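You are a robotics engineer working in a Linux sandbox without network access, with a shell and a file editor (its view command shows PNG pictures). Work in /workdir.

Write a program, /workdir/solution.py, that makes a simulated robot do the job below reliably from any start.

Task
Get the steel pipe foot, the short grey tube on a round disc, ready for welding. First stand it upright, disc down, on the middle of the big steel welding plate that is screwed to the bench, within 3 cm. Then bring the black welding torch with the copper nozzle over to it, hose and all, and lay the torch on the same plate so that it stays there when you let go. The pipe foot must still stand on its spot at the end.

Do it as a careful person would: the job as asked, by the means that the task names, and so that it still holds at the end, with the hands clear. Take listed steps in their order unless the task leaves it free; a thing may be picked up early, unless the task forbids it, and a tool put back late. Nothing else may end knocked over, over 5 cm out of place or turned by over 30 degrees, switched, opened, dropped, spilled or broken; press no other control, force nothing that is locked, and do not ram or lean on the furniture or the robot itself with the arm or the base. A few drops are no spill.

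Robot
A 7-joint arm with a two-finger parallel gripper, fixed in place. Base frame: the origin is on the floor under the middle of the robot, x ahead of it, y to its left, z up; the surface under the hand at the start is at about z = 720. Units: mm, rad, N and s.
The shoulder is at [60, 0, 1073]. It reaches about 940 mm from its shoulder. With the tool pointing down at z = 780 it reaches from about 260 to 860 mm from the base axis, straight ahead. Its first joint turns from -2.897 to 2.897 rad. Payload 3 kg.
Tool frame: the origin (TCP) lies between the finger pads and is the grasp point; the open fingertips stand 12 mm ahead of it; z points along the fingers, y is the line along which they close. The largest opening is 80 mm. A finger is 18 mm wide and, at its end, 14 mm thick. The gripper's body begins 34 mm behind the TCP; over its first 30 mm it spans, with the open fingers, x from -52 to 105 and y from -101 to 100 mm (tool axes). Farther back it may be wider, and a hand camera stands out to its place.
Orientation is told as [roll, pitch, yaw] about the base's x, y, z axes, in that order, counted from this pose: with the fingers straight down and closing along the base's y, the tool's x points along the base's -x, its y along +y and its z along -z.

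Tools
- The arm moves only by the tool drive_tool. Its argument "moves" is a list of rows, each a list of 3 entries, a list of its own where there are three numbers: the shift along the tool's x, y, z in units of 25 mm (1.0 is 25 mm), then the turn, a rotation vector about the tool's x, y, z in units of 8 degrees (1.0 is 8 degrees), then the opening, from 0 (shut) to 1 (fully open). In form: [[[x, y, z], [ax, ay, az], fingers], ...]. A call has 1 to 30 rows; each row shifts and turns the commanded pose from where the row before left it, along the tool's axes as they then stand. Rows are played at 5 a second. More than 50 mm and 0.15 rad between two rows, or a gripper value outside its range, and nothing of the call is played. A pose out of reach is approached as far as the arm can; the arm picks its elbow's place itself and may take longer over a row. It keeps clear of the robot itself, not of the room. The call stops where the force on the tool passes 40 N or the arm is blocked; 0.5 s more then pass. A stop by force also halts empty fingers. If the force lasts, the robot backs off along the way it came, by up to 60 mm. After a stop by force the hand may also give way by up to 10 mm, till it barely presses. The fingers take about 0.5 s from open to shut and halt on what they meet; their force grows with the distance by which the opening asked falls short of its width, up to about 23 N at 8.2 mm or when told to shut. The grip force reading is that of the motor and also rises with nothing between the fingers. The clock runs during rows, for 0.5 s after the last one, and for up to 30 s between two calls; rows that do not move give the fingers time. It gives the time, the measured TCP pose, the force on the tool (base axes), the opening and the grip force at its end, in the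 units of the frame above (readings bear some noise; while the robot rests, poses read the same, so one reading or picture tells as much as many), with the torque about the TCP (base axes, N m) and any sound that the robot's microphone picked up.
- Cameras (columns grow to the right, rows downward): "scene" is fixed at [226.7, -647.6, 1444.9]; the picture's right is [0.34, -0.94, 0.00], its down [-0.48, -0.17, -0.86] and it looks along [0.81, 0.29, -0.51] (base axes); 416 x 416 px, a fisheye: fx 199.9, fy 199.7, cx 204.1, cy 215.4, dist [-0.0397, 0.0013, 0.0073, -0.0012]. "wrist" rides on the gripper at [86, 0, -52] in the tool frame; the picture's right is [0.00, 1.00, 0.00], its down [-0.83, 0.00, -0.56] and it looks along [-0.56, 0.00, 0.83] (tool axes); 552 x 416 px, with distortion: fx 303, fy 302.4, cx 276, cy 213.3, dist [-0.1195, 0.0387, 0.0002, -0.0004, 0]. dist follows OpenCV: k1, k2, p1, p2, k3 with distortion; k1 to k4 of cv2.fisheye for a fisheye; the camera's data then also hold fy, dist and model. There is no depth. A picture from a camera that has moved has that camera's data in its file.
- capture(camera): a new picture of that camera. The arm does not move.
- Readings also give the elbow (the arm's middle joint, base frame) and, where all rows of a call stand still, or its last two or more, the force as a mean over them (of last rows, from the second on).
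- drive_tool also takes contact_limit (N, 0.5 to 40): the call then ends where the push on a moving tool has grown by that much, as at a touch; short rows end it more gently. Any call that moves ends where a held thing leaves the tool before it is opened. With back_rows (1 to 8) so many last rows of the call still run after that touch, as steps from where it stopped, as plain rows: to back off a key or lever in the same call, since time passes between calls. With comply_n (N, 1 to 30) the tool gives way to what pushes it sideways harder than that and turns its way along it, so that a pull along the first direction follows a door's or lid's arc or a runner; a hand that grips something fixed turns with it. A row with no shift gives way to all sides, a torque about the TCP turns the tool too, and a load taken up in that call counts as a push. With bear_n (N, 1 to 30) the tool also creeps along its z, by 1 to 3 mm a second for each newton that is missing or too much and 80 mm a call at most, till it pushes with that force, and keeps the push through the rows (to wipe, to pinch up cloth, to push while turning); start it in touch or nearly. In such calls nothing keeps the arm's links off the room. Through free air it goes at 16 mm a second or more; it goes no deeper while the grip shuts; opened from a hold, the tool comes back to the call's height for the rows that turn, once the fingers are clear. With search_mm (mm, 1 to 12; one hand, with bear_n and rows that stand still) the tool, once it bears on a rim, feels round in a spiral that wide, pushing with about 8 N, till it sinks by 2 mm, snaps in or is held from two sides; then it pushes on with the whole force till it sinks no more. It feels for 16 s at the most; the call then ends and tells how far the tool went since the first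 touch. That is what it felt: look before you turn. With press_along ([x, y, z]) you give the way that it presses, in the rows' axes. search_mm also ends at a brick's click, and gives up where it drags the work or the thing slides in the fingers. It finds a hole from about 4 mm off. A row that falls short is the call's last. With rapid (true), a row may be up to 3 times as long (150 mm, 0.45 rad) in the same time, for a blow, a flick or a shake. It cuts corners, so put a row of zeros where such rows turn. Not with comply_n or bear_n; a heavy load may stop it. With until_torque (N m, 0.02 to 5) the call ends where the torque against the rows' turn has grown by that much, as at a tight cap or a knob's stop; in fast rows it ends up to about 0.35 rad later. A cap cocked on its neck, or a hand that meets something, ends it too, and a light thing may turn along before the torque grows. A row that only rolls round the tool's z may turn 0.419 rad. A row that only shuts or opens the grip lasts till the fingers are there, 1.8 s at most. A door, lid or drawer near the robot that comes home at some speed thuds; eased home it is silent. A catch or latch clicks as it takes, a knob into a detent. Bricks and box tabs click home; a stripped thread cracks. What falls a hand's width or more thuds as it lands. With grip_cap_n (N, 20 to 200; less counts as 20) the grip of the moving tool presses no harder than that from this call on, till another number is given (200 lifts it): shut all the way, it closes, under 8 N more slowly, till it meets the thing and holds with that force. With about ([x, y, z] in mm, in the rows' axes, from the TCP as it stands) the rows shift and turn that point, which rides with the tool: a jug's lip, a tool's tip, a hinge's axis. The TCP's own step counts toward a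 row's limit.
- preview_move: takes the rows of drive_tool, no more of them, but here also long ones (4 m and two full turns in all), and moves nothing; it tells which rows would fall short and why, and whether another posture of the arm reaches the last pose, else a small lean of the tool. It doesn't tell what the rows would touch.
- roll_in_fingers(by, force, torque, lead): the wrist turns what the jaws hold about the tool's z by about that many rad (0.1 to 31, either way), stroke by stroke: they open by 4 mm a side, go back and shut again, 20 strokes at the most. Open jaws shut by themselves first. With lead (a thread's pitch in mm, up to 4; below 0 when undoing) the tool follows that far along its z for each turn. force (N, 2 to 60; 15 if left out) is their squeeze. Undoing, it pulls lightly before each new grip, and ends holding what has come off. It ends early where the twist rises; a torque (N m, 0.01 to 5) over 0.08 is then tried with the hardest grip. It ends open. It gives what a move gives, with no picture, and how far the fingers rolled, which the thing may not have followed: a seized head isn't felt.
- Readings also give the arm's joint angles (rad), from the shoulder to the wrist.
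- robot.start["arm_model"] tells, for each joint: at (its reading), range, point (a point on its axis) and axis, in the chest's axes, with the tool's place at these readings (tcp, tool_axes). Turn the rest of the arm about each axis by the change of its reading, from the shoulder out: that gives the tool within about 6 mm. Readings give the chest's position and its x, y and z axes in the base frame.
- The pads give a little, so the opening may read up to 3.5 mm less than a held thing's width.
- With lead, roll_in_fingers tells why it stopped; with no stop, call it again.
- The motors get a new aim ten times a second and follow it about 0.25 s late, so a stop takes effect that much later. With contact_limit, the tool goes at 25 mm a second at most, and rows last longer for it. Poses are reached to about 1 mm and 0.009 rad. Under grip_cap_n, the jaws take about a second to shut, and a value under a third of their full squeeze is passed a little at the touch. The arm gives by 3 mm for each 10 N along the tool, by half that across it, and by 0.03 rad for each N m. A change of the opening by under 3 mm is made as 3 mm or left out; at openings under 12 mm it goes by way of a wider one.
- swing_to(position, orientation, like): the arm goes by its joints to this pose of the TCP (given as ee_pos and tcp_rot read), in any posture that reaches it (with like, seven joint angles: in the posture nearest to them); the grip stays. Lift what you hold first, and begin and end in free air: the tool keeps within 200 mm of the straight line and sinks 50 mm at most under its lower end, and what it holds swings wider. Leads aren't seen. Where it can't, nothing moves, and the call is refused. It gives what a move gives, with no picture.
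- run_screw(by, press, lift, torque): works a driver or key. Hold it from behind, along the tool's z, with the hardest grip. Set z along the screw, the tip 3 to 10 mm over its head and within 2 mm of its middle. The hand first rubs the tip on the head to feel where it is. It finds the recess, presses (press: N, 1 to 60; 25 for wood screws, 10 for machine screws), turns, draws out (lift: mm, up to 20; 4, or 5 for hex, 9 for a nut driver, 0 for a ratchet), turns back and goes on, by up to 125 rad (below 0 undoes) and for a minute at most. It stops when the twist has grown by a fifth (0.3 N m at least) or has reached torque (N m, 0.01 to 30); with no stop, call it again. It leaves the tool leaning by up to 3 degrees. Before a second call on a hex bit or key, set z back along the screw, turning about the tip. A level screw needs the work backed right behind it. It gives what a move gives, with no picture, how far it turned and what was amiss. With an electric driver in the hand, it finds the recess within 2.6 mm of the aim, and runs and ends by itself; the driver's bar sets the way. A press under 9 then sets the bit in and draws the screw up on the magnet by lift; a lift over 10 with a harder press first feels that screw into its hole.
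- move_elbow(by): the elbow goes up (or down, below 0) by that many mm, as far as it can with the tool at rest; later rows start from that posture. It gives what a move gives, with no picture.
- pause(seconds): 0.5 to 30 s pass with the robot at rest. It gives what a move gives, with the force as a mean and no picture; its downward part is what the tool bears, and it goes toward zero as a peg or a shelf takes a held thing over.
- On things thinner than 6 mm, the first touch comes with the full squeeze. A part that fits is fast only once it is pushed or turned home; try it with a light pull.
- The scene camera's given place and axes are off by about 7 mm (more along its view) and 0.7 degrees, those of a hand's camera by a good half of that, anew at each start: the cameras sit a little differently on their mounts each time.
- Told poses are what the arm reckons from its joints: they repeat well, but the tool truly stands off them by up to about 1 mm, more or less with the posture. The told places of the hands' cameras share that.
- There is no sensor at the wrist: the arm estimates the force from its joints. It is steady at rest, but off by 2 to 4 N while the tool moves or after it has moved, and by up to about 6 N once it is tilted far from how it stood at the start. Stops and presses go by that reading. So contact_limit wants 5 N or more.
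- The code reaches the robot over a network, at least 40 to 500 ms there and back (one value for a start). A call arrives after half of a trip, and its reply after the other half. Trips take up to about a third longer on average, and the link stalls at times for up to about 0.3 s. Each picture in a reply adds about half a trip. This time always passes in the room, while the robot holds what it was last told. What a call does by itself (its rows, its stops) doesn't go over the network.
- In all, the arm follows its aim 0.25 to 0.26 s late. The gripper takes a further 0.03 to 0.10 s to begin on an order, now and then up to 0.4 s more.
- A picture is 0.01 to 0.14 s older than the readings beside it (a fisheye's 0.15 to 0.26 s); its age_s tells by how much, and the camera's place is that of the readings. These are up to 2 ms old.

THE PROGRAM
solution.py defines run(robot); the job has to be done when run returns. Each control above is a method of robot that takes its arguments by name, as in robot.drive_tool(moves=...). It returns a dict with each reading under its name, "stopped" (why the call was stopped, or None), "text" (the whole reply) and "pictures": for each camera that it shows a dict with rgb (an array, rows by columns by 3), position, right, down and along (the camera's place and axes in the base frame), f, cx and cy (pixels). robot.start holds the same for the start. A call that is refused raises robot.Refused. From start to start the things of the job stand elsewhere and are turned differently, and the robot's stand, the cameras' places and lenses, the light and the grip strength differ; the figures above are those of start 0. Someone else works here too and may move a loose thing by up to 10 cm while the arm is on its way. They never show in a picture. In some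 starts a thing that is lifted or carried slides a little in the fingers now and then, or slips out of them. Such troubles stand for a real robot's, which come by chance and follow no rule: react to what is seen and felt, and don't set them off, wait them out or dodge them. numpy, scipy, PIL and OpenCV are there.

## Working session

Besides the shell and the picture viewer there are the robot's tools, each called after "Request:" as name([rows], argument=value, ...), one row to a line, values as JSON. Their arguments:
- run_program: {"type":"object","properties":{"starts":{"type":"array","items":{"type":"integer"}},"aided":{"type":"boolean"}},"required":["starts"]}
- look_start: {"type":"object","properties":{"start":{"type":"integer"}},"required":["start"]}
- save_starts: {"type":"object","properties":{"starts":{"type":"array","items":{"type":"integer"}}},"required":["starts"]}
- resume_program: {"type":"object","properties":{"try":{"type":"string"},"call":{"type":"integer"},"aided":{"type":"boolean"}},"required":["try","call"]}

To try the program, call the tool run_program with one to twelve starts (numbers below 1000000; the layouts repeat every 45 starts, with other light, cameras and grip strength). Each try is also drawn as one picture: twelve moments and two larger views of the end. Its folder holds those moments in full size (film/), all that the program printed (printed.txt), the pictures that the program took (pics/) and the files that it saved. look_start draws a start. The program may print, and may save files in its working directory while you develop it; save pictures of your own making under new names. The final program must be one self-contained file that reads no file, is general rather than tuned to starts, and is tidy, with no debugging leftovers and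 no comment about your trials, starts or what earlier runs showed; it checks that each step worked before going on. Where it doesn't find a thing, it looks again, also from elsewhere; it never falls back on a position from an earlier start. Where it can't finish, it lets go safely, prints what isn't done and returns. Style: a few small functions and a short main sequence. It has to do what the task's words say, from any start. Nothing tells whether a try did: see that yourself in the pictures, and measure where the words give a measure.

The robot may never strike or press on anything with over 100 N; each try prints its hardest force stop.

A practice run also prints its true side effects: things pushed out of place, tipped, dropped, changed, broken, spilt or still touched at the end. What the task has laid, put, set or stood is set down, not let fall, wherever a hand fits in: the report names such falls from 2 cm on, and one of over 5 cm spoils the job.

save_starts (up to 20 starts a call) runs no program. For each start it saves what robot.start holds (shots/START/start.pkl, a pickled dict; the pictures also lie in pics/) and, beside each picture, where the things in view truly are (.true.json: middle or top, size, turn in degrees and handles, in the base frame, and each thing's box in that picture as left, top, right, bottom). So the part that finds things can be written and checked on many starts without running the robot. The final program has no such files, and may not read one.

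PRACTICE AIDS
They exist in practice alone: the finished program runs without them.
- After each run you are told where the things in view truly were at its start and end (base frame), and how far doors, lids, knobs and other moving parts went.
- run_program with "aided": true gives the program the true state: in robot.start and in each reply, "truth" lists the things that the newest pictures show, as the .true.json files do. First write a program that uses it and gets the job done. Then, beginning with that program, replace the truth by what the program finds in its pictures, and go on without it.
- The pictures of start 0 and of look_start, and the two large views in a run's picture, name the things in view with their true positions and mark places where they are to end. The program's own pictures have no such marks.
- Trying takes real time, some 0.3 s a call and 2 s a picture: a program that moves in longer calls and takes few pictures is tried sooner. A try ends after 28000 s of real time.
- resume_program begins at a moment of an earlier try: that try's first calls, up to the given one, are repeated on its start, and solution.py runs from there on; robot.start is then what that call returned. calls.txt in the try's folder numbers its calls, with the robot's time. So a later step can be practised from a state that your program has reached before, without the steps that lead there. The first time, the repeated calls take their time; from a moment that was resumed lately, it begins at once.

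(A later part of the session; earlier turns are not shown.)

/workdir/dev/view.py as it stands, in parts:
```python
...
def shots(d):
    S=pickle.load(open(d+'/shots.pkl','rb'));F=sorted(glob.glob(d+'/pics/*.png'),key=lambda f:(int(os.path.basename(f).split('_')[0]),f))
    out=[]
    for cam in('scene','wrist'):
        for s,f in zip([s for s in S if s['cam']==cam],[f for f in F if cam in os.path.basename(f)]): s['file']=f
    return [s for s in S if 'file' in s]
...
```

```bash
cd /workdir/dev; cat p2_motion.py; cat p3_dev.py; cat build; cat hooks.py; cat res; cat lg; cat o.py
```

```text
# ---------------------------------------------------------------- moving

class Slipped(Exception):
    """The held thing has left the fingers."""


def tool_axes(yaw, pitch, roll):
    return Rotation.from_euler("xyz", [roll, pitch, yaw]) * Rotation.from_euler("y", np.pi)


def wrist_yaw(yaw, at):
    """The same yaw, counted so that it lies within the wrist's range at that place."""
    return wrap(yaw, bearing(at) + np.pi / 4)


class Hand:
    def __init__(self, robot):
        self.robot, self.opening, self.idle_loads = robot, 1.0, []
        self.read(robot.start)

    def read(self, state):
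        x, y, self.z = state["ee_pos"]
        self.roll, self.pitch, yaw = state["tcp_rot"]
        self.at = x + 1j * y
        self.yaw = wrist_yaw(yaw, self.at)
        self.gap, self.stopped = state["finger_gap"], state.get("stopped")
        load = np.array([*state["ft_force"][:2], state["torque"][2]])
        if self.opening == 1 and self.z > 830 and not self.stopped:
            self.idle_loads.append(load)
        fx, fy, self.twist = load - np.mean(self.idle_loads or [0], axis=0)
        self.pull = fx + 1j * fy

    def move(self, at, z, yaw, pitch=0.0, roll=0.0, speed=200, **options):
        """Go straight to a pose; False if the move was stopped on the way."""
        start = np.array([self.at.real, self.at.imag, self.z, self.yaw, self.pitch, self.roll])
        change = np.array([at.real, at.imag, z, yaw, pitch, roll]) - start
        count = int(max(np.linalg.norm(change[:3]) * 5 / speed, abs(change[3:]).sum() / 0.12)) + 1
        axes = [tool_axes(*(start + change * k / count)[3:]) for k in range(count + 1)]
        rows = [[(a.inv().apply(change[:3]) / count / 25).tolist(),
                 ((a.inv() * b).as_rotvec(degrees=True) / 8).tolist(), self.opening]
                for a, b in zip(axes, axes[1:])]
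        for first in range(0, count, 30):
            self.read(self.robot.drive_tool(moves=rows[first:first + 30], **options))
            if self.stopped:
                return False
        return True

    def move_z(self, z, **options):
        return self.move(self.at, z, self.yaw, self.pitch, self.roll, **options)

    def set_fingers(self, opening):
        self.opening = opening
        self.read(self.robot.drive_tool(moves=[[[0, 0, 0], [0, 0, 0], opening]]))

    def check_hold(self):
        if self.gap < 20:
            raise Slipped

    def let_go(self):
        self.set_fingers(1.0)
        self.move_z(max(self.z, 880), speed=120)

    def hover(self, target, distance, tilt, yaw):
        """Bring the camera to this distance from a place on the bench, tilted from the vertical."""
        pitch = np.radians(26) - tilt
        lens = tool_axes(yaw, pitch, 0).apply([86, 0, -52])
        at = target - distance * np.sin(tilt) * unit(yaw) - complex(*lens[:2])
        z = BENCH_Z + distance * np.cos(tilt) - lens[2]
        yaw = wrist_yaw(yaw, at)
        if abs(at - self.at) > 150 or abs(yaw - self.yaw) > 0.8:
            if self.z < TRAVEL_Z - 10:
                self.move_z(TRAVEL_Z)
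            self.move(at, max(z, TRAVEL_Z), yaw, pitch)
        if abs(at - self.at) + abs(z - self.z) + 100 * abs(yaw - self.yaw) + 100 * abs(pitch - self.pitch) > 8:
            self.move(at, z, yaw, pitch)


# ---------------------------------------------------------------- finding the things

class Bench:
    """What is known of the bench. Its own frame has the plate's middle as origin and y away from the robot."""

    def __init__(self, hand):
        self.hand, self.white, self.middle, self.axis = hand, None, None, 1
        self.overview = []

    def local(self, at):
        return (at - self.middle) / self.axis

    def world(self, place):
        return self.middle + place * self.axis

    def inset(self, at):
        """How far a place lies inside the plate's edges."""
        place = self.local(at)
        return np.minimum(PLATE_HALF.real - abs(place.real), PLATE_HALF.imag - abs(place.imag))

    def level(self, at):
        return PLATE_Z if self.inset(at) > 0 else BENCH_Z

    def picture(self):
        raw = self.hand.robot.capture(camera="wrist")["pictures"]["wrist"]
        return raw if self.white is None else add_cues(raw, self.white)

    def survey(self, bearings=(50, 10, -30), radius=600):
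        """Take overlapping pictures of everything within reach."""
        shots = []
        for angle in np.radians(bearings):
            self.hand.hover(SHOULDER + radius * unit(angle), 600, np.radians(25), angle)
            shots.append((self.picture(), SHOULDER + radius * unit(angle)))
        if self.white is None:
            self.white = bench_colour([picture for picture, _ in shots])
        self.overview = [(add_cues(picture, self.white), middle) for picture, middle in shots]

    def candidates(self, model, fresh):
        """Likely places of a thing, best first, from one survey after another."""
        for bearings, radius in (((50, 10, -30), 600), ((-50, -10, 30, 70), 680)):
            if fresh or not self.overview:
                self.survey(bearings, radius)
            finds = [find(picture, model, BENCH_Z, middle, 420) for picture, middle in self.overview]
            finds = [f for f in finds if 250 < abs(f.at - SHOULDER) < 920]
            yield from sorted(finds, key=lambda f: -f.score)[:2]
            fresh = True

    def find_plate(self):
        for guess in self.candidates(PLATE, False):
            self.hand.hover(guess.at, 450, np.radians(22), bearing(guess.at))
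            picture = self.picture()
            plate = find(picture, PLATE, BENCH_Z, guess.at, 120)
            log("plate", plate)
            if plate.score > 1.5:
                self.middle, self.axis = plate.at, unit(plate.turn)
                if self.local(SHOULDER).imag > 0:
                    self.axis = -self.axis
                clamp = find(picture, CLAMP, PLATE_Z, plate.at, 190)
                self.obstacles = [(self.middle, 34)] + [(clamp.at, 30)] * (clamp.score > 0.4)
                log("clamp", clamp, self.local(clamp.at))
                return True
        return False

    def glance(self, model, near, span=130):
        """Find the foot or the torch near a place from where the camera is now."""
        picture = self.picture()
        seen = find(picture, model, self.level(near), near, span)
        if self.level(seen.at) != self.level(near):
            seen = find(picture, model, self.level(seen.at), seen.at, 30)
        log("glance", "torch" if model is TORCH else "foot", seen)
        return seen if seen.score > 1.55 else None

    def inspect(self, model, guess):
        """Look closely, following the thing until it lies where the camera is aimed."""
        for _ in range(3):
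            if model is TORCH:
                target = guess.at + 60 * unit(guess.turn) - 50 * unit(bearing(guess.at))
                self.hand.hover(target, 330, np.radians(8), torch_yaw(guess))
            else:
                self.hand.hover(guess.at, 260, np.radians(26), bearing(guess.at))
            seen = self.glance(model, guess.at, 190)
            if seen is None or (abs(seen.at - guess.at) < 40 and abs(wrap(seen.turn - guess.turn)) < 0.6):
                return seen
            guess = seen
        return seen

    def locate(self, model, guess):
        """Look where the thing is thought to be; failing that, search the whole bench."""
        seen = guess and self.inspect(model, guess)
        if not seen:
            for hint in self.candidates(FOOT_AFAR if model is FOOT else model, fresh=guess is not None):
                seen = self.inspect(model, hint)
                if seen:
                    break
        return seen


def pick(hand, bench, model, seen, grip_pose):
    """Close in on a thing, make sure that it is still there, and grip it."""
    at, z, *angles = grip_pose
    hand.move(at, z + 130, *angles)
    hand.move(at, z + 55, *angles, speed=100)
    again = bench.glance(model, seen.at, 40)
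    if not again or abs(again.at - seen.at) > 16 or abs(wrap(again.turn - seen.turn)) > 0.2:
        return False
    hand.move(at, z, *angles, contact_limit=10)
    if hand.z > z + 14:
        return False
    hand.set_fingers(0.0)
    return 28 < hand.gap < 48


# ---------------------------------------------------------------- the pipe foot

def stand_foot(hand, bench, guess):
    """Carry the foot to the plate's middle. The hand leans outward, for reach."""
    lean = np.radians(-18)
    for _ in range(ATTEMPTS):
        foot = bench.locate(FOOT, guess)
        if not foot:
            return None
        if abs(foot.at - bench.middle) < 16:
            return foot
        guess = foot
        if pick(hand, bench, FOOT, foot, (foot.at, bench.level(foot.at) + 36, bearing(foot.at), lean)):
            if hand.move_z(806, speed=100):
                hand.move(bench.middle, 806, bearing(bench.middle), lean, speed=120)
            if hand.gap > 20:
                hand.move_z(BENCH_Z + 30, contact_limit=7)
            guess = foot._replace(at=hand.at)
        hand.let_go()
    return None


# ---------------------------------------------------------------- the torch

# Discs (place, radius) in the torch's frame: its outline with the first stretch of hose, and the open hand.
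TORCH_DISCS = ([(x, 17) for x in range(-15, 90, 20)] + [(45 + 17j, 9), (80 + 17j, 9), (110, 10), (135, 7)]
               + [(162 + k * (1 + 1j), 11) for k in range(0, 80, 18)] + [(-45, 12), (-70, 10), (-95, 12), (-125, 20)])
HAND_DISCS = [(47j, 12), (-47j, 12)] + [(1j * y, 8) for y in range(-75, 76, 25)]
TORCH_MIDDLE = 82 + 30j
CARRY_Z = 815


def torch_yaw(torch):
    """Of the two ways round that the hand can grip the torch, the one that leaves the wrist most room."""
    middle = bearing(torch.at) + np.pi / 4
    return middle + wrap(2 * (torch.turn - middle)) / 2


def torch_grip(bench, torch):
    """The grip pose: leaning outward for reach, and away from the machines behind the torch."""
    yaw = torch_yaw(torch)
    lean = np.radians(8) * unit(bearing(torch.at) - yaw)
    z = bench.level(torch.at) + 17
    if bench.local(torch.at).imag < -110 and abs(torch.at - SHOULDER) < 770 or bench.inset(torch.at) > -30:
        return torch.at, z, yaw, -lean.real, 0.0
    side = np.sign((bench.axis / unit(yaw)).real)
    return torch.at - 14j * side * unit(yaw), z + 3, yaw, -lean.real, side * np.radians(9)


def torch_margin(bench, at, turn):
    """How safely the torch lies on the plate: the room that its middle and its handle have to spare."""
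    middle = bench.local(at + TORCH_MIDDLE * unit(turn))
    return np.minimum.reduce([150 - abs(middle.real), 128 - abs(middle.imag), bench.inset(at) - 20,
                              150 - abs(bench.local(at + 27 * unit(turn)).real)])


def berth(bench, turn, home):
    """Where to lay a torch so turned: well on the plate, clear of foot and clamp, and near where it came from."""
    at = bench.world(np.arange(-180, 181, 3)[:, None] + 1j * np.arange(-135, 136, 3)).ravel()
    clearance = np.min([abs(at + place * unit(turn) - obstacle) - radius - size
                        for place, radius in TORCH_DISCS + HAND_DISCS for obstacle, size in bench.obstacles], axis=0)
    overhang = np.minimum(bench.inset(at + (237 + 72j) * unit(turn)), 0)
    merit = (np.minimum(clearance, 24) + np.minimum(clearance, 6) + np.minimum(torch_margin(bench, at, turn), 12)
             + 0.05 * overhang - 0.1 * abs(at - home) - 3 * np.maximum(abs(at - SHOULDER) - 795, 0))
    log("berth", round(np.degrees(wrap(turn - np.angle(bench.axis) - np.pi))), bench.local(at[merit.argmax()]), "clear", clearance[merit.argmax()], "margin", torch_margin(bench, at, turn)[merit.argmax()], quiet=True)
    return at[merit.argmax()]


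class Tow:
    """Carries the gripped torch and lets it turn the way its hose wants it."""

    def __init__(self, hand, bench, torch, home):
        self.hand, self.bench, self.home = hand, bench, home
        self.offset = np.pi * np.round((hand.yaw - torch.turn) / np.pi)
        self.pitch = hand.pitch
        self.side = np.sign(bench.local(home).real)

    @property
    def turn(self):
        return self.hand.yaw - self.offset

    @property
    def drag(self):
        """How hard the hose pulls the torch back along the bench."""
        return (self.hand.pull / self.bench.axis).real * self.side

    def step(self, at, z, give=1.1):
        hand = self.hand
        hand.move(at, z, hand.yaw + np.clip(give * hand.twist, -0.3, 0.3), self.pitch, speed=120)
        log("step", self.bench.local(hand.at), round(hand.z), "t", round(np.degrees(wrap(self.turn - np.angle(self.bench.axis) - np.pi))), "drag", self.drag, "twist", hand.twist, "gap", hand.gap, quiet=True)
        hand.check_hold()

    def go(self, aim, z, limit=25):
        """Go in short steps to aim(turn); False where the hose holds back harder than the limit."""
        for _ in range(25):
            way, rise = aim(self.turn) - self.hand.at, z - self.hand.z
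            share = min(1, 60 / max(np.hypot(abs(way), rise), 1))
            self.step(self.hand.at + way * share, self.hand.z + rise * share)
            if self.drag > limit:
                return False
            if share == 1:
                break
        return True

    def lane(self, x):
        """An aim along the bench that keeps torch and hand in front of the machines."""
        def aim(turn):
            depth = max(((place * unit(turn) / self.bench.axis).imag for place, _ in TORCH_DISCS))
            return self.bench.world(x * self.side - 1j * (max(depth, 100) + 30))
        return aim

    def to_berth(self, limit=25):
        if not self.go(lambda turn: berth(self.bench, turn, self.home), CARRY_Z, limit):
            return False
        for give in (0.8, 0.5):
            self.step(self.hand.at, CARRY_Z - 15, give)
        self.step(berth(self.bench, self.turn, self.home), CARRY_Z - 15, 0)
        return True

    def draw_slack(self, beyond):
        """Swing the hose forward through the air, over what lies on the bench, and draw it past the plate."""
        here = self.hand.at
        self.go(lambda turn: here, 1000)
        for x, y, z in ((200, -400, 1000), (0, -400, 1000), (-beyond, -220, CARRY_Z), (100, -170, CARRY_Z)):
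            self.go(lambda turn: self.bench.world(x * self.side + 1j * y), z)

    def bring(self, tries):
        """Bring the torch over its berth, with slack in the hose if it holds back."""
        self.hand.move_z(CARRY_Z - 25, speed=60)
        self.hand.check_hold()
        x = self.bench.local(self.hand.at).real * self.side
        easy = tries == 0
        if x > 260:
            self.go(self.lane(x - 30), CARRY_Z - 25)
            easy = easy and self.go(self.lane(230), CARRY_Z - 15, 4.5)
        easy = easy and self.to_berth(4.5) and self.drag < 2.5
        log("easy", easy, self.drag, self.bench.local(self.hand.at))
        if not easy:
            self.draw_slack(100 if tries < 2 else 170)
            self.to_berth()


def lay_torch(hand, bench):
    guess = home = None
    tries = 0
    for _ in range(ATTEMPTS):
        torch = bench.locate(TORCH, guess)
        if not torch:
            return False
        margin = torch_margin(bench, torch.at, torch.turn)
        log("margin", margin)
        if margin > (0 if tries < 3 else -25):
            hand.robot.pause(seconds=3)
            later = bench.glance(TORCH, torch.at)
            if later and abs(later.at - torch.at) < 4:
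                return True
            guess = later or torch
            continue
        guess, home = torch, home or torch.at
        if pick(hand, bench, TORCH, torch, torch_grip(bench, torch)):
            tow = Tow(hand, bench, torch, home)
            try:
                tow.bring(tries)
                hand.move_z(BENCH_Z + 15, contact_limit=9)
                tries += 1
                log("laid", bench.local(hand.at), hand.z, "t", round(np.degrees(wrap(tow.turn - np.angle(bench.axis) - np.pi))), tow.drag, hand.twist, hand.gap)
            except Slipped:
                log("slipped", bench.local(hand.at), hand.z)
            guess = Find(0, hand.at, tow.turn)
        hand.let_go()
    return False


def run(robot):
    hand = Hand(robot)
    bench = Bench(hand)
    if not bench.find_plate():
        print("Not done: the welding plate was not found; foot and torch are untouched.")
        return
    foot = stand_foot(hand, bench, None)
    if not foot:
        print("Not done: the pipe foot is not on the plate's middle, and the torch was not brought.")
    elif not lay_torch(hand, bench):
        print("Not done: the torch does not lie on the plate.")
    elif not stand_foot(hand, bench, foot):
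        print("Not done: the pipe foot has left the plate's middle.")
    hand.move_z(max(hand.z, TRAVEL_Z))


# ---- dev hooks
import sys; sys.path.insert(0,'/workdir/dev')
from hooks import log, wrap_run
run = wrap_run(run, globals())
#!/bin/bash
cd /workdir/dev; cat p1_vision.py p2_motion.py p3_dev.py > ../solution.py; python3 -c "import ast;ast.parse(open('/workdir/solution.py').read())"
import numpy as np, json
from spy import Spy
S={}
def truth(T):
    o={}
    if 'welding plate' in T: P=T['welding plate'];e=np.exp(1j*np.radians(P['yaw']));o['plate']=(complex(*P['top'][:2])+e*(10+10j),np.angle(e),720)
    if 'steel pipe foot' in T: f=T['steel pipe foot'];o['foot']=(complex(*f['centre'][:2]),0,f['centre'][2]-27)
    if 'welding torch' in T: t=T['welding torch'];e=np.exp(1j*np.radians(t['yaw']));o['torch']=(complex(*t['handles'][0][:2])+27*e,np.angle(-e),t['handles'][0][2]-15)
    return o
def fmt(x):
    if isinstance(x,(complex,np.complexfloating)): return f"({x.real:.0f},{x.imag:.0f})"
    if isinstance(x,(float,np.floating)): return f"{x:.2f}" if abs(x)<1 else f"{x:.1f}" if abs(x)<50 else f"{x:.0f}"
    if hasattr(x,'score'): return f"s{x.score:.2f}"
    return str(x)
def state():
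    T=S['r'].T;tr=truth(T)
    if len(tr)<3: return ''
    O,b,_=tr['plate'];L=lambda p:(p-O)/np.exp(1j*b);at,turn,z=tr['torch'];t=T['welding torch']
    return f"[grip {fmt(L(at))} z{z:.0f} t{(t['yaw']-np.degrees(b)+180)%360-180:.0f} tilt{t['tilt']} centre {fmt(L(complex(*t['centre'][:2])))} foot {fmt(L(tr['foot'][0]))} tilt{T['steel pipe foot']['tilt']}]"
def log(*a,quiet=False):
    r=S['r'];out=[fmt(x) for x in a];tr=truth(r.T)
    name=a[1] if a[0]=='glance' else a[0]
    if name in tr and hasattr(a[-1],'score'):
        at,turn,z=tr[name];f=a[-1];d=(f.at-at)/np.exp(1j*turn);k=2 if name=='plate' else 1
        out.append(f"err{fmt(d)}"+('' if name=='foot' else f"{np.degrees(np.angle(np.exp(1j*k*(f.turn-turn)))/k):.0f}"))
    if a[0] in('margin','laid','slipped'): out.append(state())
    r.say('DETAIL' if quiet else 'RESULT',*out)
def wrap_run(run,G):
    def go(robot):
        S['r']=r=Spy(robot);run(r);r.say('RESULT END',state())
        if G.get('RAG',True):
            try:
                h=G['Hand'](type('R',(),dict(start=r.pause(seconds=2),drive_tool=r.drive_tool))());O,b,_=truth(r.T)['plate'];at=O+np.exp(1j*b)*(720-200j)
                h.move_z(1050);h.hover(at,750,np.radians(32),G['bearing'](at));r.tag='rag';r.capture(camera='wrist')
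            except Exception as e: r.say('RESULT hook',repr(e))
    return go
#!/bin/bash
for s in "$@"; do d=$(ls -d /workdir/runs/*_start$s | sort -V | tail -1); echo "== $s"; grep RESULT $d/log.txt | sed 's/RESULT //;s/  */ /g;s/glance //' | tr '\n' ';'; echo; done
#!/bin/bash
d=$(ls -d /workdir/runs/*_start$1 | sort -V | tail -1); sed -n "${2:-1},${3:-\$}p" $d/log.txt | sed 's/drive_tool//;s/, /,/g;s/\.0 / /g;s/stopped in //;s/the force on the tool//;s/changed by as much as was.*|/felt |/'
from view import *
ims=[]
for d in sys.argv[2:]:
    S=shots('/workdir/runs/'+d.replace('s','_start'));P=dict(S[-1]['truth']['welding plate']);a=np.radians(P['yaw'])
    P['top']=np.array(P['top'])+10*np.array([np.cos(a)-np.sin(a),np.sin(a)+np.cos(a),0])
    x=[x for x in S if x['tag']==sys.argv[1]][0];im=ortho(pic(x['file']),P,724,(100,1300),(-500,150),1.5)
    for X in range(200,1300,100): cv2.line(im,(int((X-100)/1.5),0),(int((X-100)/1.5),6),(0,255,255));cv2.putText(im,str(X),(int((X-100)/1.5)-12,18),0,.4,(0,255,255))
    for Y in range(-400,150,100): cv2.putText(im,str(Y),(0,int((150-Y)/1.5)+4),0,.4,(0,255,255))
    ims.append(im)
mont(ims,'t.png',2,1,['']*9)
```

```bash
cd /workdir/dev; cat spy.py; cat view.py; cat common.py; cat mont.py; ls ../runs | tail -20; ./res 0 1 133; ls ../runs/016_start1
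```

```text
"""Development-only wrapper: logs every call and truth into the run folder."""
import json, os, numpy as np, pickle
class Spy:
    def __init__(s, robot):
        s._r=robot; s.start=robot.start; s.Refused=robot.Refused; s.T={}; s.n=0; s.log=open('log.txt','w'); s.tag=''; s.k=0
        s.shots=[]; s.last=None; s._note('start',{},robot.start)
    def say(s,*a): print(*a,file=s.log,flush=True)
    def _note(s,name,kw,r):
        for t in r.get('truth') or []: s.T[t['name']]=t
        for c,p in (r.get('pictures') or {}).items():
            s.shots.append(dict(tag=s.tag,cam=c,truth=dict(s.T),seen=[t['name'] for t in r.get('truth') or []],meta={k:v for k,v in p.items() if k!='rgb'},last=getattr(s,'last',None)))
            pickle.dump(s.shots,open('shots.pkl','wb'))
        if 'ee_pos' in r:
            s.last={k:r.get(k) for k in('ee_pos','tcp_rot','finger_gap')}
            t=s.T.get('welding torch',{});f=s.T.get('steel pipe foot',{})
            s.say(f"{r['clock']:.0f}s",s.tag,name,np.round(r['ee_pos']).astype(int).tolist(),np.round(np.degrees(r['tcp_rot'])).astype(int).tolist(),'F',r['ft_force'],'M',r['torque'],'g',r['finger_gap'],'q7',r['joint angles'][6],(r['stopped'] or '')[:70],r.get('heard',''),
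                  *(['| T',np.round(t['handles'][0]).astype(int).tolist(),t['yaw'],t['tilt'],'F',np.round(f.get('centre',0)).astype(int).tolist(),f.get('tilt')] if t else []))
    def __getattr__(s,name):
        f=getattr(s._r,name)
        def g(**kw):
            r=f(**kw); s._note(name,kw,r); return r
        return g
import sys,glob,pickle
from common import *
def rundir(s,back=1): return sorted(glob.glob(f'/workdir/runs/*_start{s}'),key=lambda d:int(os.path.basename(d).split('_')[0]))[-back]
def shots(d):
    S=pickle.load(open(d+'/shots.pkl','rb'));F=sorted(glob.glob(d+'/pics/*.png'),key=lambda f:(int(os.path.basename(f).split('_')[0]),f))
    out=[]
    for cam in('scene','wrist'):
        for s,f in zip([s for s in S if s['cam']==cam],[f for f in F if cam in os.path.basename(f)]): s['file']=f
    return [s for s in S if 'file' in s]
def scenes(d,size=270):
    S=shots(d);P=[s['truth']['welding plate'] for s in S if 'welding plate' in s['truth']][0];a=np.radians(P['yaw']);ims=[]
    pts=np.array([[P['top'][0]+x*np.cos(a)-y*np.sin(a),P['top'][1]+x*np.sin(a)+y*np.cos(a),z] for x in(-150,400,1050) for y in(-480,60) for z in(700,950)])
    for s in S[2:]:
        if s['cam']!='scene': continue
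        p=pic(s['file']);u=project(p,pts);u=np.clip(u[u[:,0]>-90],0,415);lo,hi=u.min(0),u.max(0);c=(lo+hi)/2;h=max(hi-lo)/2
        M=np.array([[size/2/h,0,size/2-c[0]*size/2/h],[0,size/2/h,size/2-c[1]*size/2/h]])
        ims.append(cv2.warpAffine(np.clip(p['rgb'][...,::-1]*1.3,0,255).astype(np.uint8),M,(size,size),flags=cv2.INTER_CUBIC))
    return ims
if __name__=='__main__':
    mode=sys.argv[1];ims=[];L=[]
    if mode=='s':
        for s in sys.argv[2:]:
            I=scenes(rundir(s),330);I=I[:10]+[I[0]*0]*(-len(I[:10])%5);ims+=I;L+=[f'{s}.{i}' for i in range(len(I))]
        mont(ims,'/workdir/dev/t.png',5,1,L)
    else:
        tags=mode.split(',')
        for s in sys.argv[2:]:
            for x in shots(rundir(s)):
                if x['tag'] in tags: ims.append(x['file']);L.append(f"{s} {x['tag']}")
        mont(ims,'/workdir/dev/t.png',4,.7,L)
import pickle,json,os,numpy as np,cv2
from mont import mont
def load(s):
    d=pickle.load(open(f'/workdir/shots/{s}/start.pkl','rb'));T={}
    for c in('scene','wrist'):
        for t in json.load(open(f'/workdir/shots/{s}/pics/000_{c}.true.json'))['things']: T[t['name']]=t
    return d,T
def project(p,P):
    R=np.array([p['right'],p['down'],p['along']]);q=(P-np.array(p['position']))@R.T
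    z=np.maximum(q[...,2],1e-6);x=q[...,0]/z;y=q[...,1]/z;k=p['dist']
    if p['model']=='fisheye':
        r=np.hypot(q[...,0],q[...,1])+1e-9;t=np.arctan2(r,q[...,2]);td=t*(1+k[0]*t**2+k[1]*t**4+k[2]*t**6+k[3]*t**8)
        x=q[...,0]/r*td;y=q[...,1]/r*td;ok=t<1.15
    else:
        r2=x*x+y*y;g=1+k[0]*r2+k[1]*r2**2+k[4]*r2**3;ok=(q[...,2]>0)&(r2<2)
        x,y=x*g+2*k[2]*x*y+k[3]*(r2+2*x*x),y*g+k[2]*(r2+2*y*y)+2*k[3]*x*y
    uv=np.stack([p['f']*x+p['cx'],p['fy']*y+p['cy']],-1);uv[~ok]=-99
    return uv
def ortho(p,plate,z,xr=(-400,1100),yr=(-500,300),res=2):
    a=np.radians(plate['yaw']);X,Y=np.meshgrid(np.arange(xr[0],xr[1],res),np.arange(yr[1],yr[0],-res))
    P=np.stack([plate['top'][0]+X*np.cos(a)-Y*np.sin(a),plate['top'][1]+X*np.sin(a)+Y*np.cos(a),0*X+z],-1)
    uv=project(p,P).astype(np.float32)
    return cv2.remap(np.ascontiguousarray(p['rgb'][...,::-1]),uv[...,0],uv[...,1],cv2.INTER_LINEAR)
def pic(path):
    p=json.load(open(path.replace('.png','.json')));p['rgb']=cv2.imread(path)[...,::-1].copy()
    for k in('position','right','down','along','dist'):p[k]=np.array(p[k])
    return p
import sys,cv2,numpy as np
def mont(files,out,cols=3,scale=1,labels=None):
    ims=[]
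    for i,f in enumerate(files):
        im=cv2.imread(f) if isinstance(f,str) else f.copy()
        if scale!=1: im=cv2.resize(im,None,fx=scale,fy=scale,interpolation=cv2.INTER_AREA if scale<1 else cv2.INTER_CUBIC)
        cv2.putText(im,str(labels[i] if labels else i),(5,18),0,.6,(0,255,255),2); ims.append(im)
    h=max(i.shape[0] for i in ims);w=max(i.shape[1] for i in ims)
    rows=-(-len(ims)//cols);M=np.zeros((rows*h,cols*w,3),np.uint8)
    for i,im in enumerate(ims): M[i//cols*h:i//cols*h+im.shape[0],i%cols*w:i%cols*w+im.shape[1]]=im
    cv2.imwrite(out,M)
012_start43
012_start8
013_start25
013_start33
013_start43
014_start106
014_start133
014_start16
014_start43
014_start61
014_start88
015_start16
015_start19
015_start25
015_start26
015_start33
015_start8
016_start0
016_start1
016_start133
== 0
plate s1.79 err(-0,5)-0;clamp s0.95 (150,81);foot s3.09 err(7,3);foot s2.44 err(8,4);foot s2.47 err(6,3);torch s2.34 err(-11,-1)3;margin -360 [grip (447,-163) z720 t-170 tilt0 centre (516,-120) foot (2,-1) tilt0];torch s2.21 err(-12,-0)1;easy True 0.64 (73,-117);laid (72,-117) 749 t -99 1.2 -0.15 33.9 [grip (73,-100) z732 t-99 tilt0 centre (56,-21) foot (2,-1) tilt0];torch s2.77 err(0,-2)1;margin 20.6 [grip (77,-104) z732 t-103 tilt0 centre (66,-23) foot (2,-1) tilt0];torch s2.76 err(1,-2)1;foot s2.44 err(7,4);END [grip (77,-104) z732 t-103 tilt0 centre (66,-23) foot (2,-1) tilt0];hook TypeError('Spy.__getattr__.<locals>.g() takes 0 positional arguments but 1 was given');
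== 1
plate s1.77 err(2,-0)-1;clamp s0.94 (152,82);foot s3.18 err(-4,-3);foot s1.26 err(-30,21);foot s3.15 err(-4,-2);foot s3.13 err(-4,-2);foot s2.51 err(-5,-1);foot s2.56 err(-2,-5);torch s3.06 err(-2,1)1;margin -308 [grip (432,-223) z720 t83 tilt0 centre (453,-302) foot (0,3) tilt0];torch s2.34 err(-3,1)1;easy False 5.3 (231,-130);laid (160,-39) 749 t 39 4.4 0.06 34.0 [grip (157,-43) z732 t38 tilt0 centre (115,-113) foot (0,3) tilt0];torch s2.66 err(-4,1)-1;margin -21.8 [grip (190,-46) z732 t40 tilt0 centre (151,-117) foot (0,3) tilt0];torch s1.91 err(-5,3)-1;easy False 2.6 (192,-41);slipped (190,-40) 1005 [grip (347,-205) z721 t85 tilt2 centre (371,-283) foot (0,3) tilt0];torch s0.83 err(-173,-275)142;torch s3.08 err(-3,3)-1;margin -323 [grip (421,-224) z721 t103 tilt3 centre (467,-292) foot (0,3) tilt0];torch s2.34 err(-4,3)-0;easy False -1.2 (396,-155);laid (161,-51) 749 t 27 2.0 -0.01 34.0 [grip (157,-55) z732 t26 tilt0 centre (102,-115) foot (0,3) tilt0];torch s2.32 err(-1,-2)0;torch s2.68 err(-5,5)-1;margin -140 [grip (302,-110) z720 t45 tilt0 centre (270,-185) foot (0,3) tilt0];torch s2.01 err(-5,3)2;easy False 1.8 (290,-131);laid (162,-56) 752 t 21 1.2 0.18 34.0 [grip (158,-61) z732 t20 tilt0 centre (97,-114) foot (0,3) tilt0];torch s2.65 err(-5,0)-1;margin -11.7 [grip (182,-69) z732 t28 tilt0 centre (129,-131) foot (0,3) tilt0];torch s2.67 err(-5,1)-1;foot s2.41 err(-1,-5);END [grip (182,-69) z732 t28 tilt0 centre (129,-131) foot (0,3) tilt0];hook TypeError('Spy.__getattr__.<locals>.g() takes 0 positional arguments but 1 was given');
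== 133
plate s1.77 err(-1,-1)-0;clamp s0.95 (150,78);foot s3.02 err(-1,-1);foot s1.12 err(-32,107);foot s3.20 err(-2,-2);foot s3.08 err(-1,-2);foot s2.47 err(-1,-2);foot s2.41 err(-1,-2);torch s3.02 err(-3,-1)0;margin -323 [grip (493,-264) z720 t27 tilt0 centre (439,-325) foot (-1,1) tilt0];torch s2.26 err(-7,-3)-1;slipped (498,-261) 783 [grip (492,-263) z720 t25 tilt0 centre (437,-323) foot (-1,1) tilt0];torch s3.01 err(-4,1)0;margin -323 [grip (492,-263) z720 t25 tilt0 centre (437,-323) foot (-1,1) tilt0];torch s2.27 err(-6,-2)0;slipped (497,-260) 790 [grip (490,-264) z720 t22 tilt0 centre (431,-320) foot (-1,1) tilt0];torch s2.98 err(-5,0)-1;margin -321 [grip (490,-264) z720 t22 tilt0 centre (431,-320) foot (-1,1) tilt0];torch s2.28 err(-7,-2)-2;easy False 6.1 (231,-131);laid (118,-117) 749 t -20 3.0 0.39 34.0 [grip (112,-116) z732 t-20 tilt0 centre (31,-117) foot (-1,1) tilt0];torch s2.53 err(-10,0)1;torch s2.78 err(-6,2)-1;margin -59 [grip (230,-137) z732 t-9 tilt2 centre (150,-154) foot (-1,1) tilt0];torch s1.90 err(8,-2)2;easy False 1.4 (236,-138);laid (162,-99) 744 t -9 2.6 0.05 34.0 [grip (156,-100) z741 t-9 tilt6 centre (77,-117) foot (-1,1) tilt0];torch s2.77 err(-7,4)-1;margin -12.9 [grip (182,-106) z732 t-11 tilt0 centre (101,-121) foot (-1,1) tilt0];torch s1.98 err(-9,-2)4;easy False 2.4 (190,-109);laid (162,-100) 750 t -10 -0.01 -0.07 34.0 [grip (154,-100) z732 t-10 tilt0 centre (73,-116) foot (-1,1) tilt0];torch s2.79 err(-9,2)0;margin 10.7 [grip (154,-100) z732 t-10 tilt0 centre (74,-115) foot (-1,1) tilt0];torch s2.80 err(-9,2)-1;foot s2.36 err(-0,-2);END [grip (154,-100) z732 t-10 tilt0 centre (74,-115) foot (-1,1) tilt0];hook TypeError('Spy.__getattr__.<locals>.g() takes 0 positional arguments but 1 was given');
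calls.txt
film
film.png
log.txt
pics
printed.txt
shots.pkl
solution.py
```

View /workdir/start0/pics/000_scene.png

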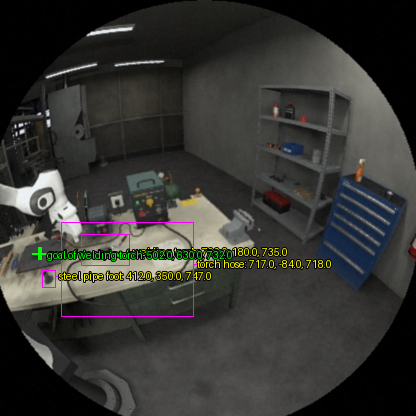

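View /workdir/runs/016_start1/film.png

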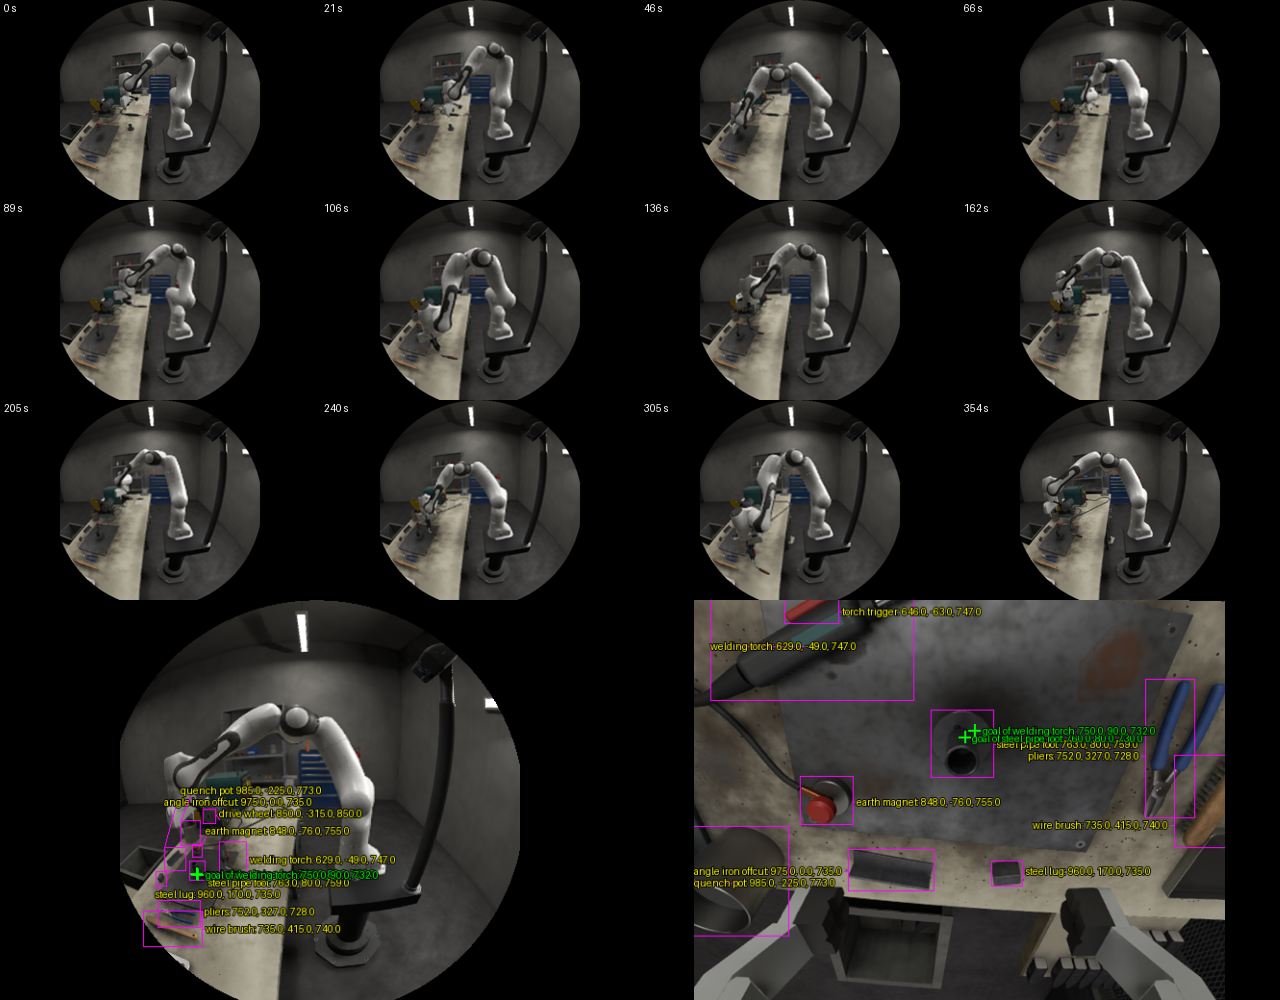

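```bash
cd /workdir/dev; cat ../runs/016_start1/printed.txt | head -30; grep -n "DETAIL\|RESULT" ../runs/016_start1/log.txt | sed 's/DETAIL //;s/RESULT //' | head -70; cat lib.py | head -80
```

```text
7:plate s1.77 err(2,-0)-1
8:clamp s0.94 (152,82)
11:glance foot s3.18 err(-4,-3)
14:glance foot s1.26 err(-30,21)
18:glance foot s3.15 err(-4,-2)
20:glance foot s3.13 err(-4,-2)
23:glance foot s2.51 err(-5,-1)
32:glance foot s2.56 err(-2,-5)
36:glance torch s3.06 err(-2,1)1
37:margin -308 [grip (432,-223) z720 t83 tilt0 centre (453,-302) foot (0,3) tilt0]
40:glance torch s2.34 err(-3,1)1
45:step (409,-160) 789 t 73 drag 1.7 twist -0.06 gap 34.0
47:step (406,-150) 790 t 69 drag -0.72 twist -0.01 gap 34.0
49:step (348,-149) 794 t 67 drag 1.5 twist -0.33 gap 34.0
51:step (288,-147) 797 t 50 drag 3.6 twist -0.32 gap 34.0
53:step (231,-130) 800 t 34 drag 5.3 twist -0.04 gap 34.0
54:easy False 5.3 (231,-130)
56:step (231,-130) 860 t 31 drag 5.2 twist -0.04 gap 34.0
58:step (231,-131) 920 t 28 drag 5.4 twist -0.16 gap 34.0
60:step (230,-130) 980 t 19 drag 2.4 twist 0.47 gap 34.0
62:step (231,-130) 1000 t 35 drag 3.5 twist 0.01 gap 34.0
64:step (224,-190) 999 t 36 drag 3.2 twist 0.17 gap 34.0
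66:step (217,-249) 999 t 46 drag 5.9 twist 0.01 gap 34.0
68:step (210,-308) 1000 t 47 drag 4.0 twist 0.22 gap 34.0
70:step (202,-368) 1000 t 59 drag 4.8 twist 0.08 gap 34.0
72:step (200,-399) 999 t 64 drag 3.9 twist -0.20 gap 34.0
74:step (140,-401) 1000 t 52 drag 5.0 twist 0.17 gap 34.0
76:step (80,-400) 1000 t 62 drag 6.1 twist -0.10 gap 34.0
78:step (20,-400) 1000 t 56 drag 4.5 twist 0.04 gap 34.0
80:step (-0,-400) 1001 t 58 drag 5.1 twist -0.02 gap 34.0
82:step (-21,-361) 960 t 56 drag 4.0 twist -0.15 gap 34.0
84:step (-43,-322) 920 t 47 drag 4.7 twist -0.07 gap 34.0
86:step (-65,-282) 880 t 42 drag 4.3 twist -0.00 gap 34.0
88:step (-87,-245) 839 t 42 drag 4.0 twist -0.02 gap 34.0
90:step (-100,-220) 816 t 41 drag 5.8 twist -0.06 gap 34.0
92:step (-43,-205) 815 t 37 drag 1.6 twist 0.01 gap 34.0
94:step (16,-191) 815 t 37 drag 3.2 twist -0.02 gap 34.0
96:step (74,-176) 816 t 36 drag 4.1 twist 0.08 gap 34.0
98:step (101,-171) 814 t 40 drag 3.2 twist -0.05 gap 34.0
99:berth 40 (156,-39) clear 39.1 margin 13.2
101:step (125,-115) 815 t 37 drag 3.8 twist 0.03 gap 34.0
102:berth 37 (159,-42) clear 35.8 margin 12.6
104:step (150,-62) 815 t 38 drag 4.8 twist 0.08 gap 34.0
105:berth 38 (159,-39) clear 35.1 margin 12.2
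107:step (160,-39) 815 t 43 drag 3.7 twist -0.16 gap 34.0
109:step (159,-39) 800 t 36 drag 3.9 twist 0.10 gap 34.0
111:step (160,-38) 800 t 39 drag 5.7 twist -0.01 gap 34.0
112:berth 39 (159,-39) clear 35.4 margin 12.1
114:step (159,-39) 800 t 39 drag 5.2 twist -0.07 gap 34.0
116:laid (160,-39) 749 t 39 4.4 0.06 34.0 [grip (157,-43) z732 t38 tilt0 centre (115,-113) foot (0,3) tilt0]
122:glance torch s2.66 err(-4,1)-1
123:margin -21.8 [grip (190,-46) z732 t40 tilt0 centre (151,-117) foot (0,3) tilt0]
126:glance torch s1.91 err(-5,3)-1
130:easy False 2.6 (192,-41)
132:step (193,-41) 849 t 29 drag 0.48 twist 0.21 gap 34.0
134:step (194,-42) 907 t 41 drag 5.3 twist -0.07 gap 34.0
136:step (191,-43) 965 t 36 drag 3.0 twist -0.03 gap 34.0
138:step (190,-40) 1005 t 34 drag 0.60 twist 0.18 gap 0.00
139:slipped (190,-40) 1005 [grip (347,-205) z721 t85 tilt2 centre (371,-283) foot (0,3) tilt0]
145:glance torch s0.83 err(-173,-275)142
150:glance torch s3.08 err(-3,3)-1
151:margin -323 [grip (421,-224) z721 t103 tilt3 centre (467,-292) foot (0,3) tilt0]
154:glance torch s2.34 err(-4,3)-0
159:step (399,-159) 790 t 92 drag -0.26 twist -0.07 gap 34.0
161:step (396,-155) 791 t 88 drag -1.2 twist -0.07 gap 34.0
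162:easy False -1.2 (396,-155)
164:step (395,-155) 850 t 83 drag 1.2 twist 0.02 gap 34.0
166:step (396,-155) 910 t 84 drag 0.79 twist -0.35 gap 34.0
168:step (396,-155) 970 t 67 drag -0.52 twist -0.19 gap 34.0
170:step (396,-154) 1000 t 55 drag -2.2 twist 0.03 gap 34.0
import numpy as np, os, sys, json
sys.path.insert(0,'/workdir/dev')
from spy import Spy
from scipy.spatial.transform import Rotation as Rot
R0=np.diag([-1.,1,-1]); rad=np.radians
def pose(r): return np.array(r['ee_pos'],float), Rot.from_euler('xyz',r['tcp_rot']).as_matrix()@R0
def down(yaw,pitch=0,roll=0): return Rot.from_euler('xyz',[roll,pitch,yaw]).as_matrix()@R0
def unit(a): return np.array([np.cos(a),np.sin(a),0.])
def wrap(a,mid=0): return (a-mid+np.pi)%(2*np.pi)-np.pi+mid
def az(p): return np.arctan2(p[1],p[0]-60)
class Arm:
    def __init__(s,robot): s.robot=robot; s.r=robot.start; s.g=1.
    def path(s,way,step=40,turn=.13,**kw):
        p,R=pose(s.r); rows=[]
        for p1,R1 in way:
            w=Rot.from_matrix(R.T@R1).as_rotvec(); d=np.array(p1)-p
            n=int(max(1,np.ceil(np.linalg.norm(d)/step),np.ceil(np.linalg.norm(w)/turn)))
            for i in range(n):
                Ri=R@Rot.from_rotvec(w*i/n).as_matrix()
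                rows.append([(Ri.T@d/n/25).tolist(),(w/n/rad(8)).tolist(),s.g])
            p,R=np.array(p1,float),R1
        for i in range(0,len(rows),30):
            s.r=s.robot.drive_tool(moves=rows[i:i+30],**kw)
            if s.r['stopped']: break
        return s.r
    def go(s,p,R=None,g=None,**kw):
        if g is not None: s.g=g
        p0,Ra=pose(s.r); R=Ra if R is None else R
        y0=wrap(s.r['tcp_rot'][2],az(p0)+.785); y1=wrap(Rot.from_matrix(R@R0).as_euler('xyz')[2],az(p)+.785)
        way=[(p,R)]
        if abs(y1-y0)>2.5: way.insert(0,((p0+p)/2,down((y0+y1)/2)))
        return s.path(way,**kw)
    def look(s,T,dist,tilt,yaw=None,tag=''):
        T=np.array(T,float); yaw=az(T) if yaw is None else yaw
        R=down(yaw,rad(34-8)-tilt); c=T-dist*(np.sin(tilt)*unit(yaw)-[0,0,np.cos(tilt)])
        s.go(c-R@[86,0,-52],R); return s.shot(tag)
    def shot(s,tag,cam='wrist'):
        s.robot.tag=tag; return s.robot.capture(camera=cam)
class Exp:
    def __init__(s,robot):
        s.robot=robot=Spy(robot); s.a=a=Arm(robot); s.T=T=robot.T
        s.start=int(os.getcwd().split('start')[-1]); s.lay=s.start%45
        p,_=pose(a.r); a.go([p[0],p[1],1120]);a.look(60*unit(0)+640*unit(rad(30))+[0,0,720],600,rad(25),tag='survey')
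        P=T['welding plate'];s.b=b=rad(P['yaw']);s.ex,s.ey=unit(b),unit(b+np.pi/2);s.O=np.array(P['top'])+10*s.ex+10*s.ey
    def W(s,x,y,z=732): return s.O+x*s.ex+y*s.ey+[0,0,z-732]
    def L(s,p): return np.array([(p-s.O)@s.ex,(p-s.O)@s.ey])
    def foot(s):
        a,T,O=s.a,s.T,s.O;Rf=lambda p:down(az(p),-rad(18))
        for k in range(3):
            f=np.array(T['steel pipe foot']['centre']);z=az(f)
            if np.linalg.norm((f-O)[:2])<10: break
            if k==0:a.go([f[0],f[1],1050],down(z))
            a.go([f[0],f[1],850],Rf(f))
            f=np.array(T['steel pipe foot']['centre']);dz=f[2]-747
            a.path([([f[0],f[1],810+dz],Rf(f)),([f[0],f[1],757+dz],Rf(f))],step=20);a.go([f[0],f[1],757+dz],Rf(f),g=0)
            a.path([([f[0],f[1],800],Rf(f)),([O[0],O[1],800],Rf(O))],step=25)
            if a.r['finger_gap']>20:a.go([O[0],O[1],760],Rf(O),step=5,contact_limit=6)
            a.go(a.r['ee_pos'],g=1);a.go([O[0],O[1],880],Rf(O))
        a.go([O[0]*.85,O[1]*.85,1000],down(az(O)))
    def torch(s,mid=0):
        T=s.T;h=np.array(T['welding torch']['handles'][0]);ty=rad(T['welding torch']['yaw']);G=h+27*unit(ty);G[2]=h[2]+1
        return G,wrap(ty-s.b,mid)
    def grasp(s,mid=0,flip=None,high=1080,dz=0):
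        a=s.a;G,t=s.torch(mid);flip=t>rad(40) if flip is None else flip;s.off=s.b+(0 if flip else np.pi)
        a.go([G[0],G[1],high],down(s.off+t));a.go([G[0],G[1],850],down(s.off+t),step=25);G,t=s.torch(mid);G[2]+=dz
        a.go([G[0],G[1],800],down(s.off+t),step=20);a.go(G,down(s.off+t),step=10,contact_limit=12);a.go(a.r['ee_pos'],g=0)
        s.zc=780;a.go([G[0],G[1],s.zc],down(s.off+t),step=10);s.q,s.t=s.L(G),t
    def at(s,q,t,z=None,**kw):
        s.q,s.t=np.array(q,float),t;s.a.path([(s.W(*q,z or s.zc),down(s.off+t))],**{'step':25,'turn':.1,**kw});return s.feel()
    def feel(s):
        r=s.a.r;F=np.array(r['ft_force']);return np.round([r['torque'][2],F@s.ex,F@s.ey,F[2]],2)
    def follow(s,goal,lo=-9,hi=9):
        q0=s.q;goal=np.array(goal);n=int(max(1,np.ceil(np.linalg.norm(goal-q0)/70)));t=s.t
        for k in range(1,n+1):
            w=s.at(q0+(goal-q0)*k/n,t);t=np.clip(t+np.clip(w[0]/.9,-.3,.3),rad(lo),rad(hi)) if hi!=9 else t+np.clip(w[0]/.9,-.3,.3)
        return s.at(goal,t)
    def sweep(e,pts,lo=-30,hi=120):
        out=[];a=e.a
        for *q,z in pts:
            e.zc=z;w=e.follow(q,lo,hi);out.append(f"{q[0]},{q[1]},{z}:t{np.degrees(e.t):.0f} F{w[1]:.1f},{w[2]:.1f}")
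```

```bash
cd /workdir/dev; python3 -c "
from view import *
for d in ['015_start8','015_start25','014_start16','009_start16']:
    try: print(d,[(s['tag'],s['cam'][0]) for s in shots('/workdir/runs/'+d)])
    except Exception as e: print(d,e)
"; cat ../runs/015_start8/solution.py; sed -n 80,120p lib.py; ls ../runs | sed 's/_start.*//' | uniq -c
```

```text
015_start8 [('', 's'), ('', 'w'), ('survey', 'w'), ('scene', 's'), ('scene', 's'), ('scene', 's'), ('scene', 's'), ('scene', 's'), ('rag', 'w')]
015_start25 [('', 's'), ('', 'w'), ('survey', 'w'), ('scene', 's'), ('scene', 's'), ('scene', 's'), ('scene', 's'), ('scene', 's'), ('rag', 'w')]
014_start16 [('', 's'), ('', 'w'), ('survey', 'w'), ('scene', 's'), ('scene', 's'), ('scene', 's'), ('scene', 's'), ('scene', 's')]
009_start16 [('', 's'), ('', 'w'), ('survey', 'w'), ('survey', 'w'), ('plate', 'w'), ('foot', 'w'), ('footheld', 'w'), ('footset', 'w'), ('foot', 'w'), ('footheld', 'w'), ('footset', 'w'), ('foot', 'w'), ('footheld', 'w'), ('footset', 'w'), ('torchfar', 'w'), ('torchside', 'w'), ('torchside', 'w'), ('torchhigh', 'w'), ('torchnear', 'w'), ('scene', 's'), ('held', 'w'), ('scene', 's'), ('scene', 's')]
import sys; sys.path.insert(0,'/workdir/dev')
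from lib import *
def run(robot):
    e=Exp(robot);e.foot();e.grasp(flip=True,high=1000);a=e.a
    e.follow((e.q[0]-40,min(e.q[1],-130)),-20,120);e.follow((350,-130),-20,120);e.ensure()
    e.sweep([(400,-150,1000),(200,-400,1000),(0,-400,1000)]);e.sweep([(-170,-170,1000)]);e.sweep([(-170,-170,880),(-170,-170,780)])
    e.sweep([(0,-150,780),(120,-120,780),(150,-60,780),(175,-45,780)],-10,70)
    e.release('end');a.shot('scene','scene');a.go([500,0,1050],down(0));a.look(e.W(850,-200,720),600,rad(30),tag='rag');e.robot.say('RESULT rag',e.L(np.array(e.T['white rag']['centre'])).round())
            e.zc=z;w=e.follow(q,lo,hi);out.append(f"{q[0]},{q[1]},{z}:t{np.degrees(e.t):.0f} F{w[1]:.1f},{w[2]:.1f}")
            if np.hypot(w[1],w[2])>24 or a.r['finger_gap']<20: break
        a.shot('scene','scene');g=e.T.get('white rag')
        e.robot.say('RESULT',*out,'gap',a.r['finger_gap'],'rag',g and e.L(np.array(g['centre'])).round())
    def ensure(e):
        a=e.a
        if a.r['finger_gap']<20:
            e.robot.say('RESULT slipped');a.go(a.r['ee_pos'],g=1);a.go(np.array(a.r['ee_pos'])+[0,0,80]);e.grasp(flip=True,high=860)
    def state(s):
        G,t=s.torch(s.t);T=s.T['welding torch'];return f"grip {s.L(G).round()} z {G[2]-1:.0f} t {np.degrees(t):.0f} tilt {T['tilt']} centre {s.L(np.array(T['centre'])).round()}"
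    def release(s,note=''):
        a=s.a;w0=s.feel();w=s.at(s.q,s.t,747,step=10);before=s.state();a.go(a.r['ee_pos'],g=1);mid=s.state();w2=s.feel()
        p=np.array(a.r['ee_pos']);a.go([p[0],p[1],850],step=20);s.robot.pause(seconds=4)
        s.robot.say('RESULT',note,'air',w0,'down',w,before,'| open',w2,'| after',s.state())
      1 002
      1 005
      3 007
      2 008
     12 009
      3 010
      2 011
      6 012
      3 013
      6 014
      6 015
      3 016
```

```bash
cd /workdir/dev; python3 o.py rag 015s8 015s25 015s16 015s33; cp t.png t1.png; python3 o.py torchhigh 009s16; python3 - <<'E'
import cv2,numpy as np
a=cv2.imread('t1.png');b=cv2.imread('t.png');print(a.shape,b.shape)
cv2.imwrite('t.png',np.vstack([a,b[:, :a.shape[1]]]))
E
```

```text
(868, 1600, 3) (434, 1600, 3)
```

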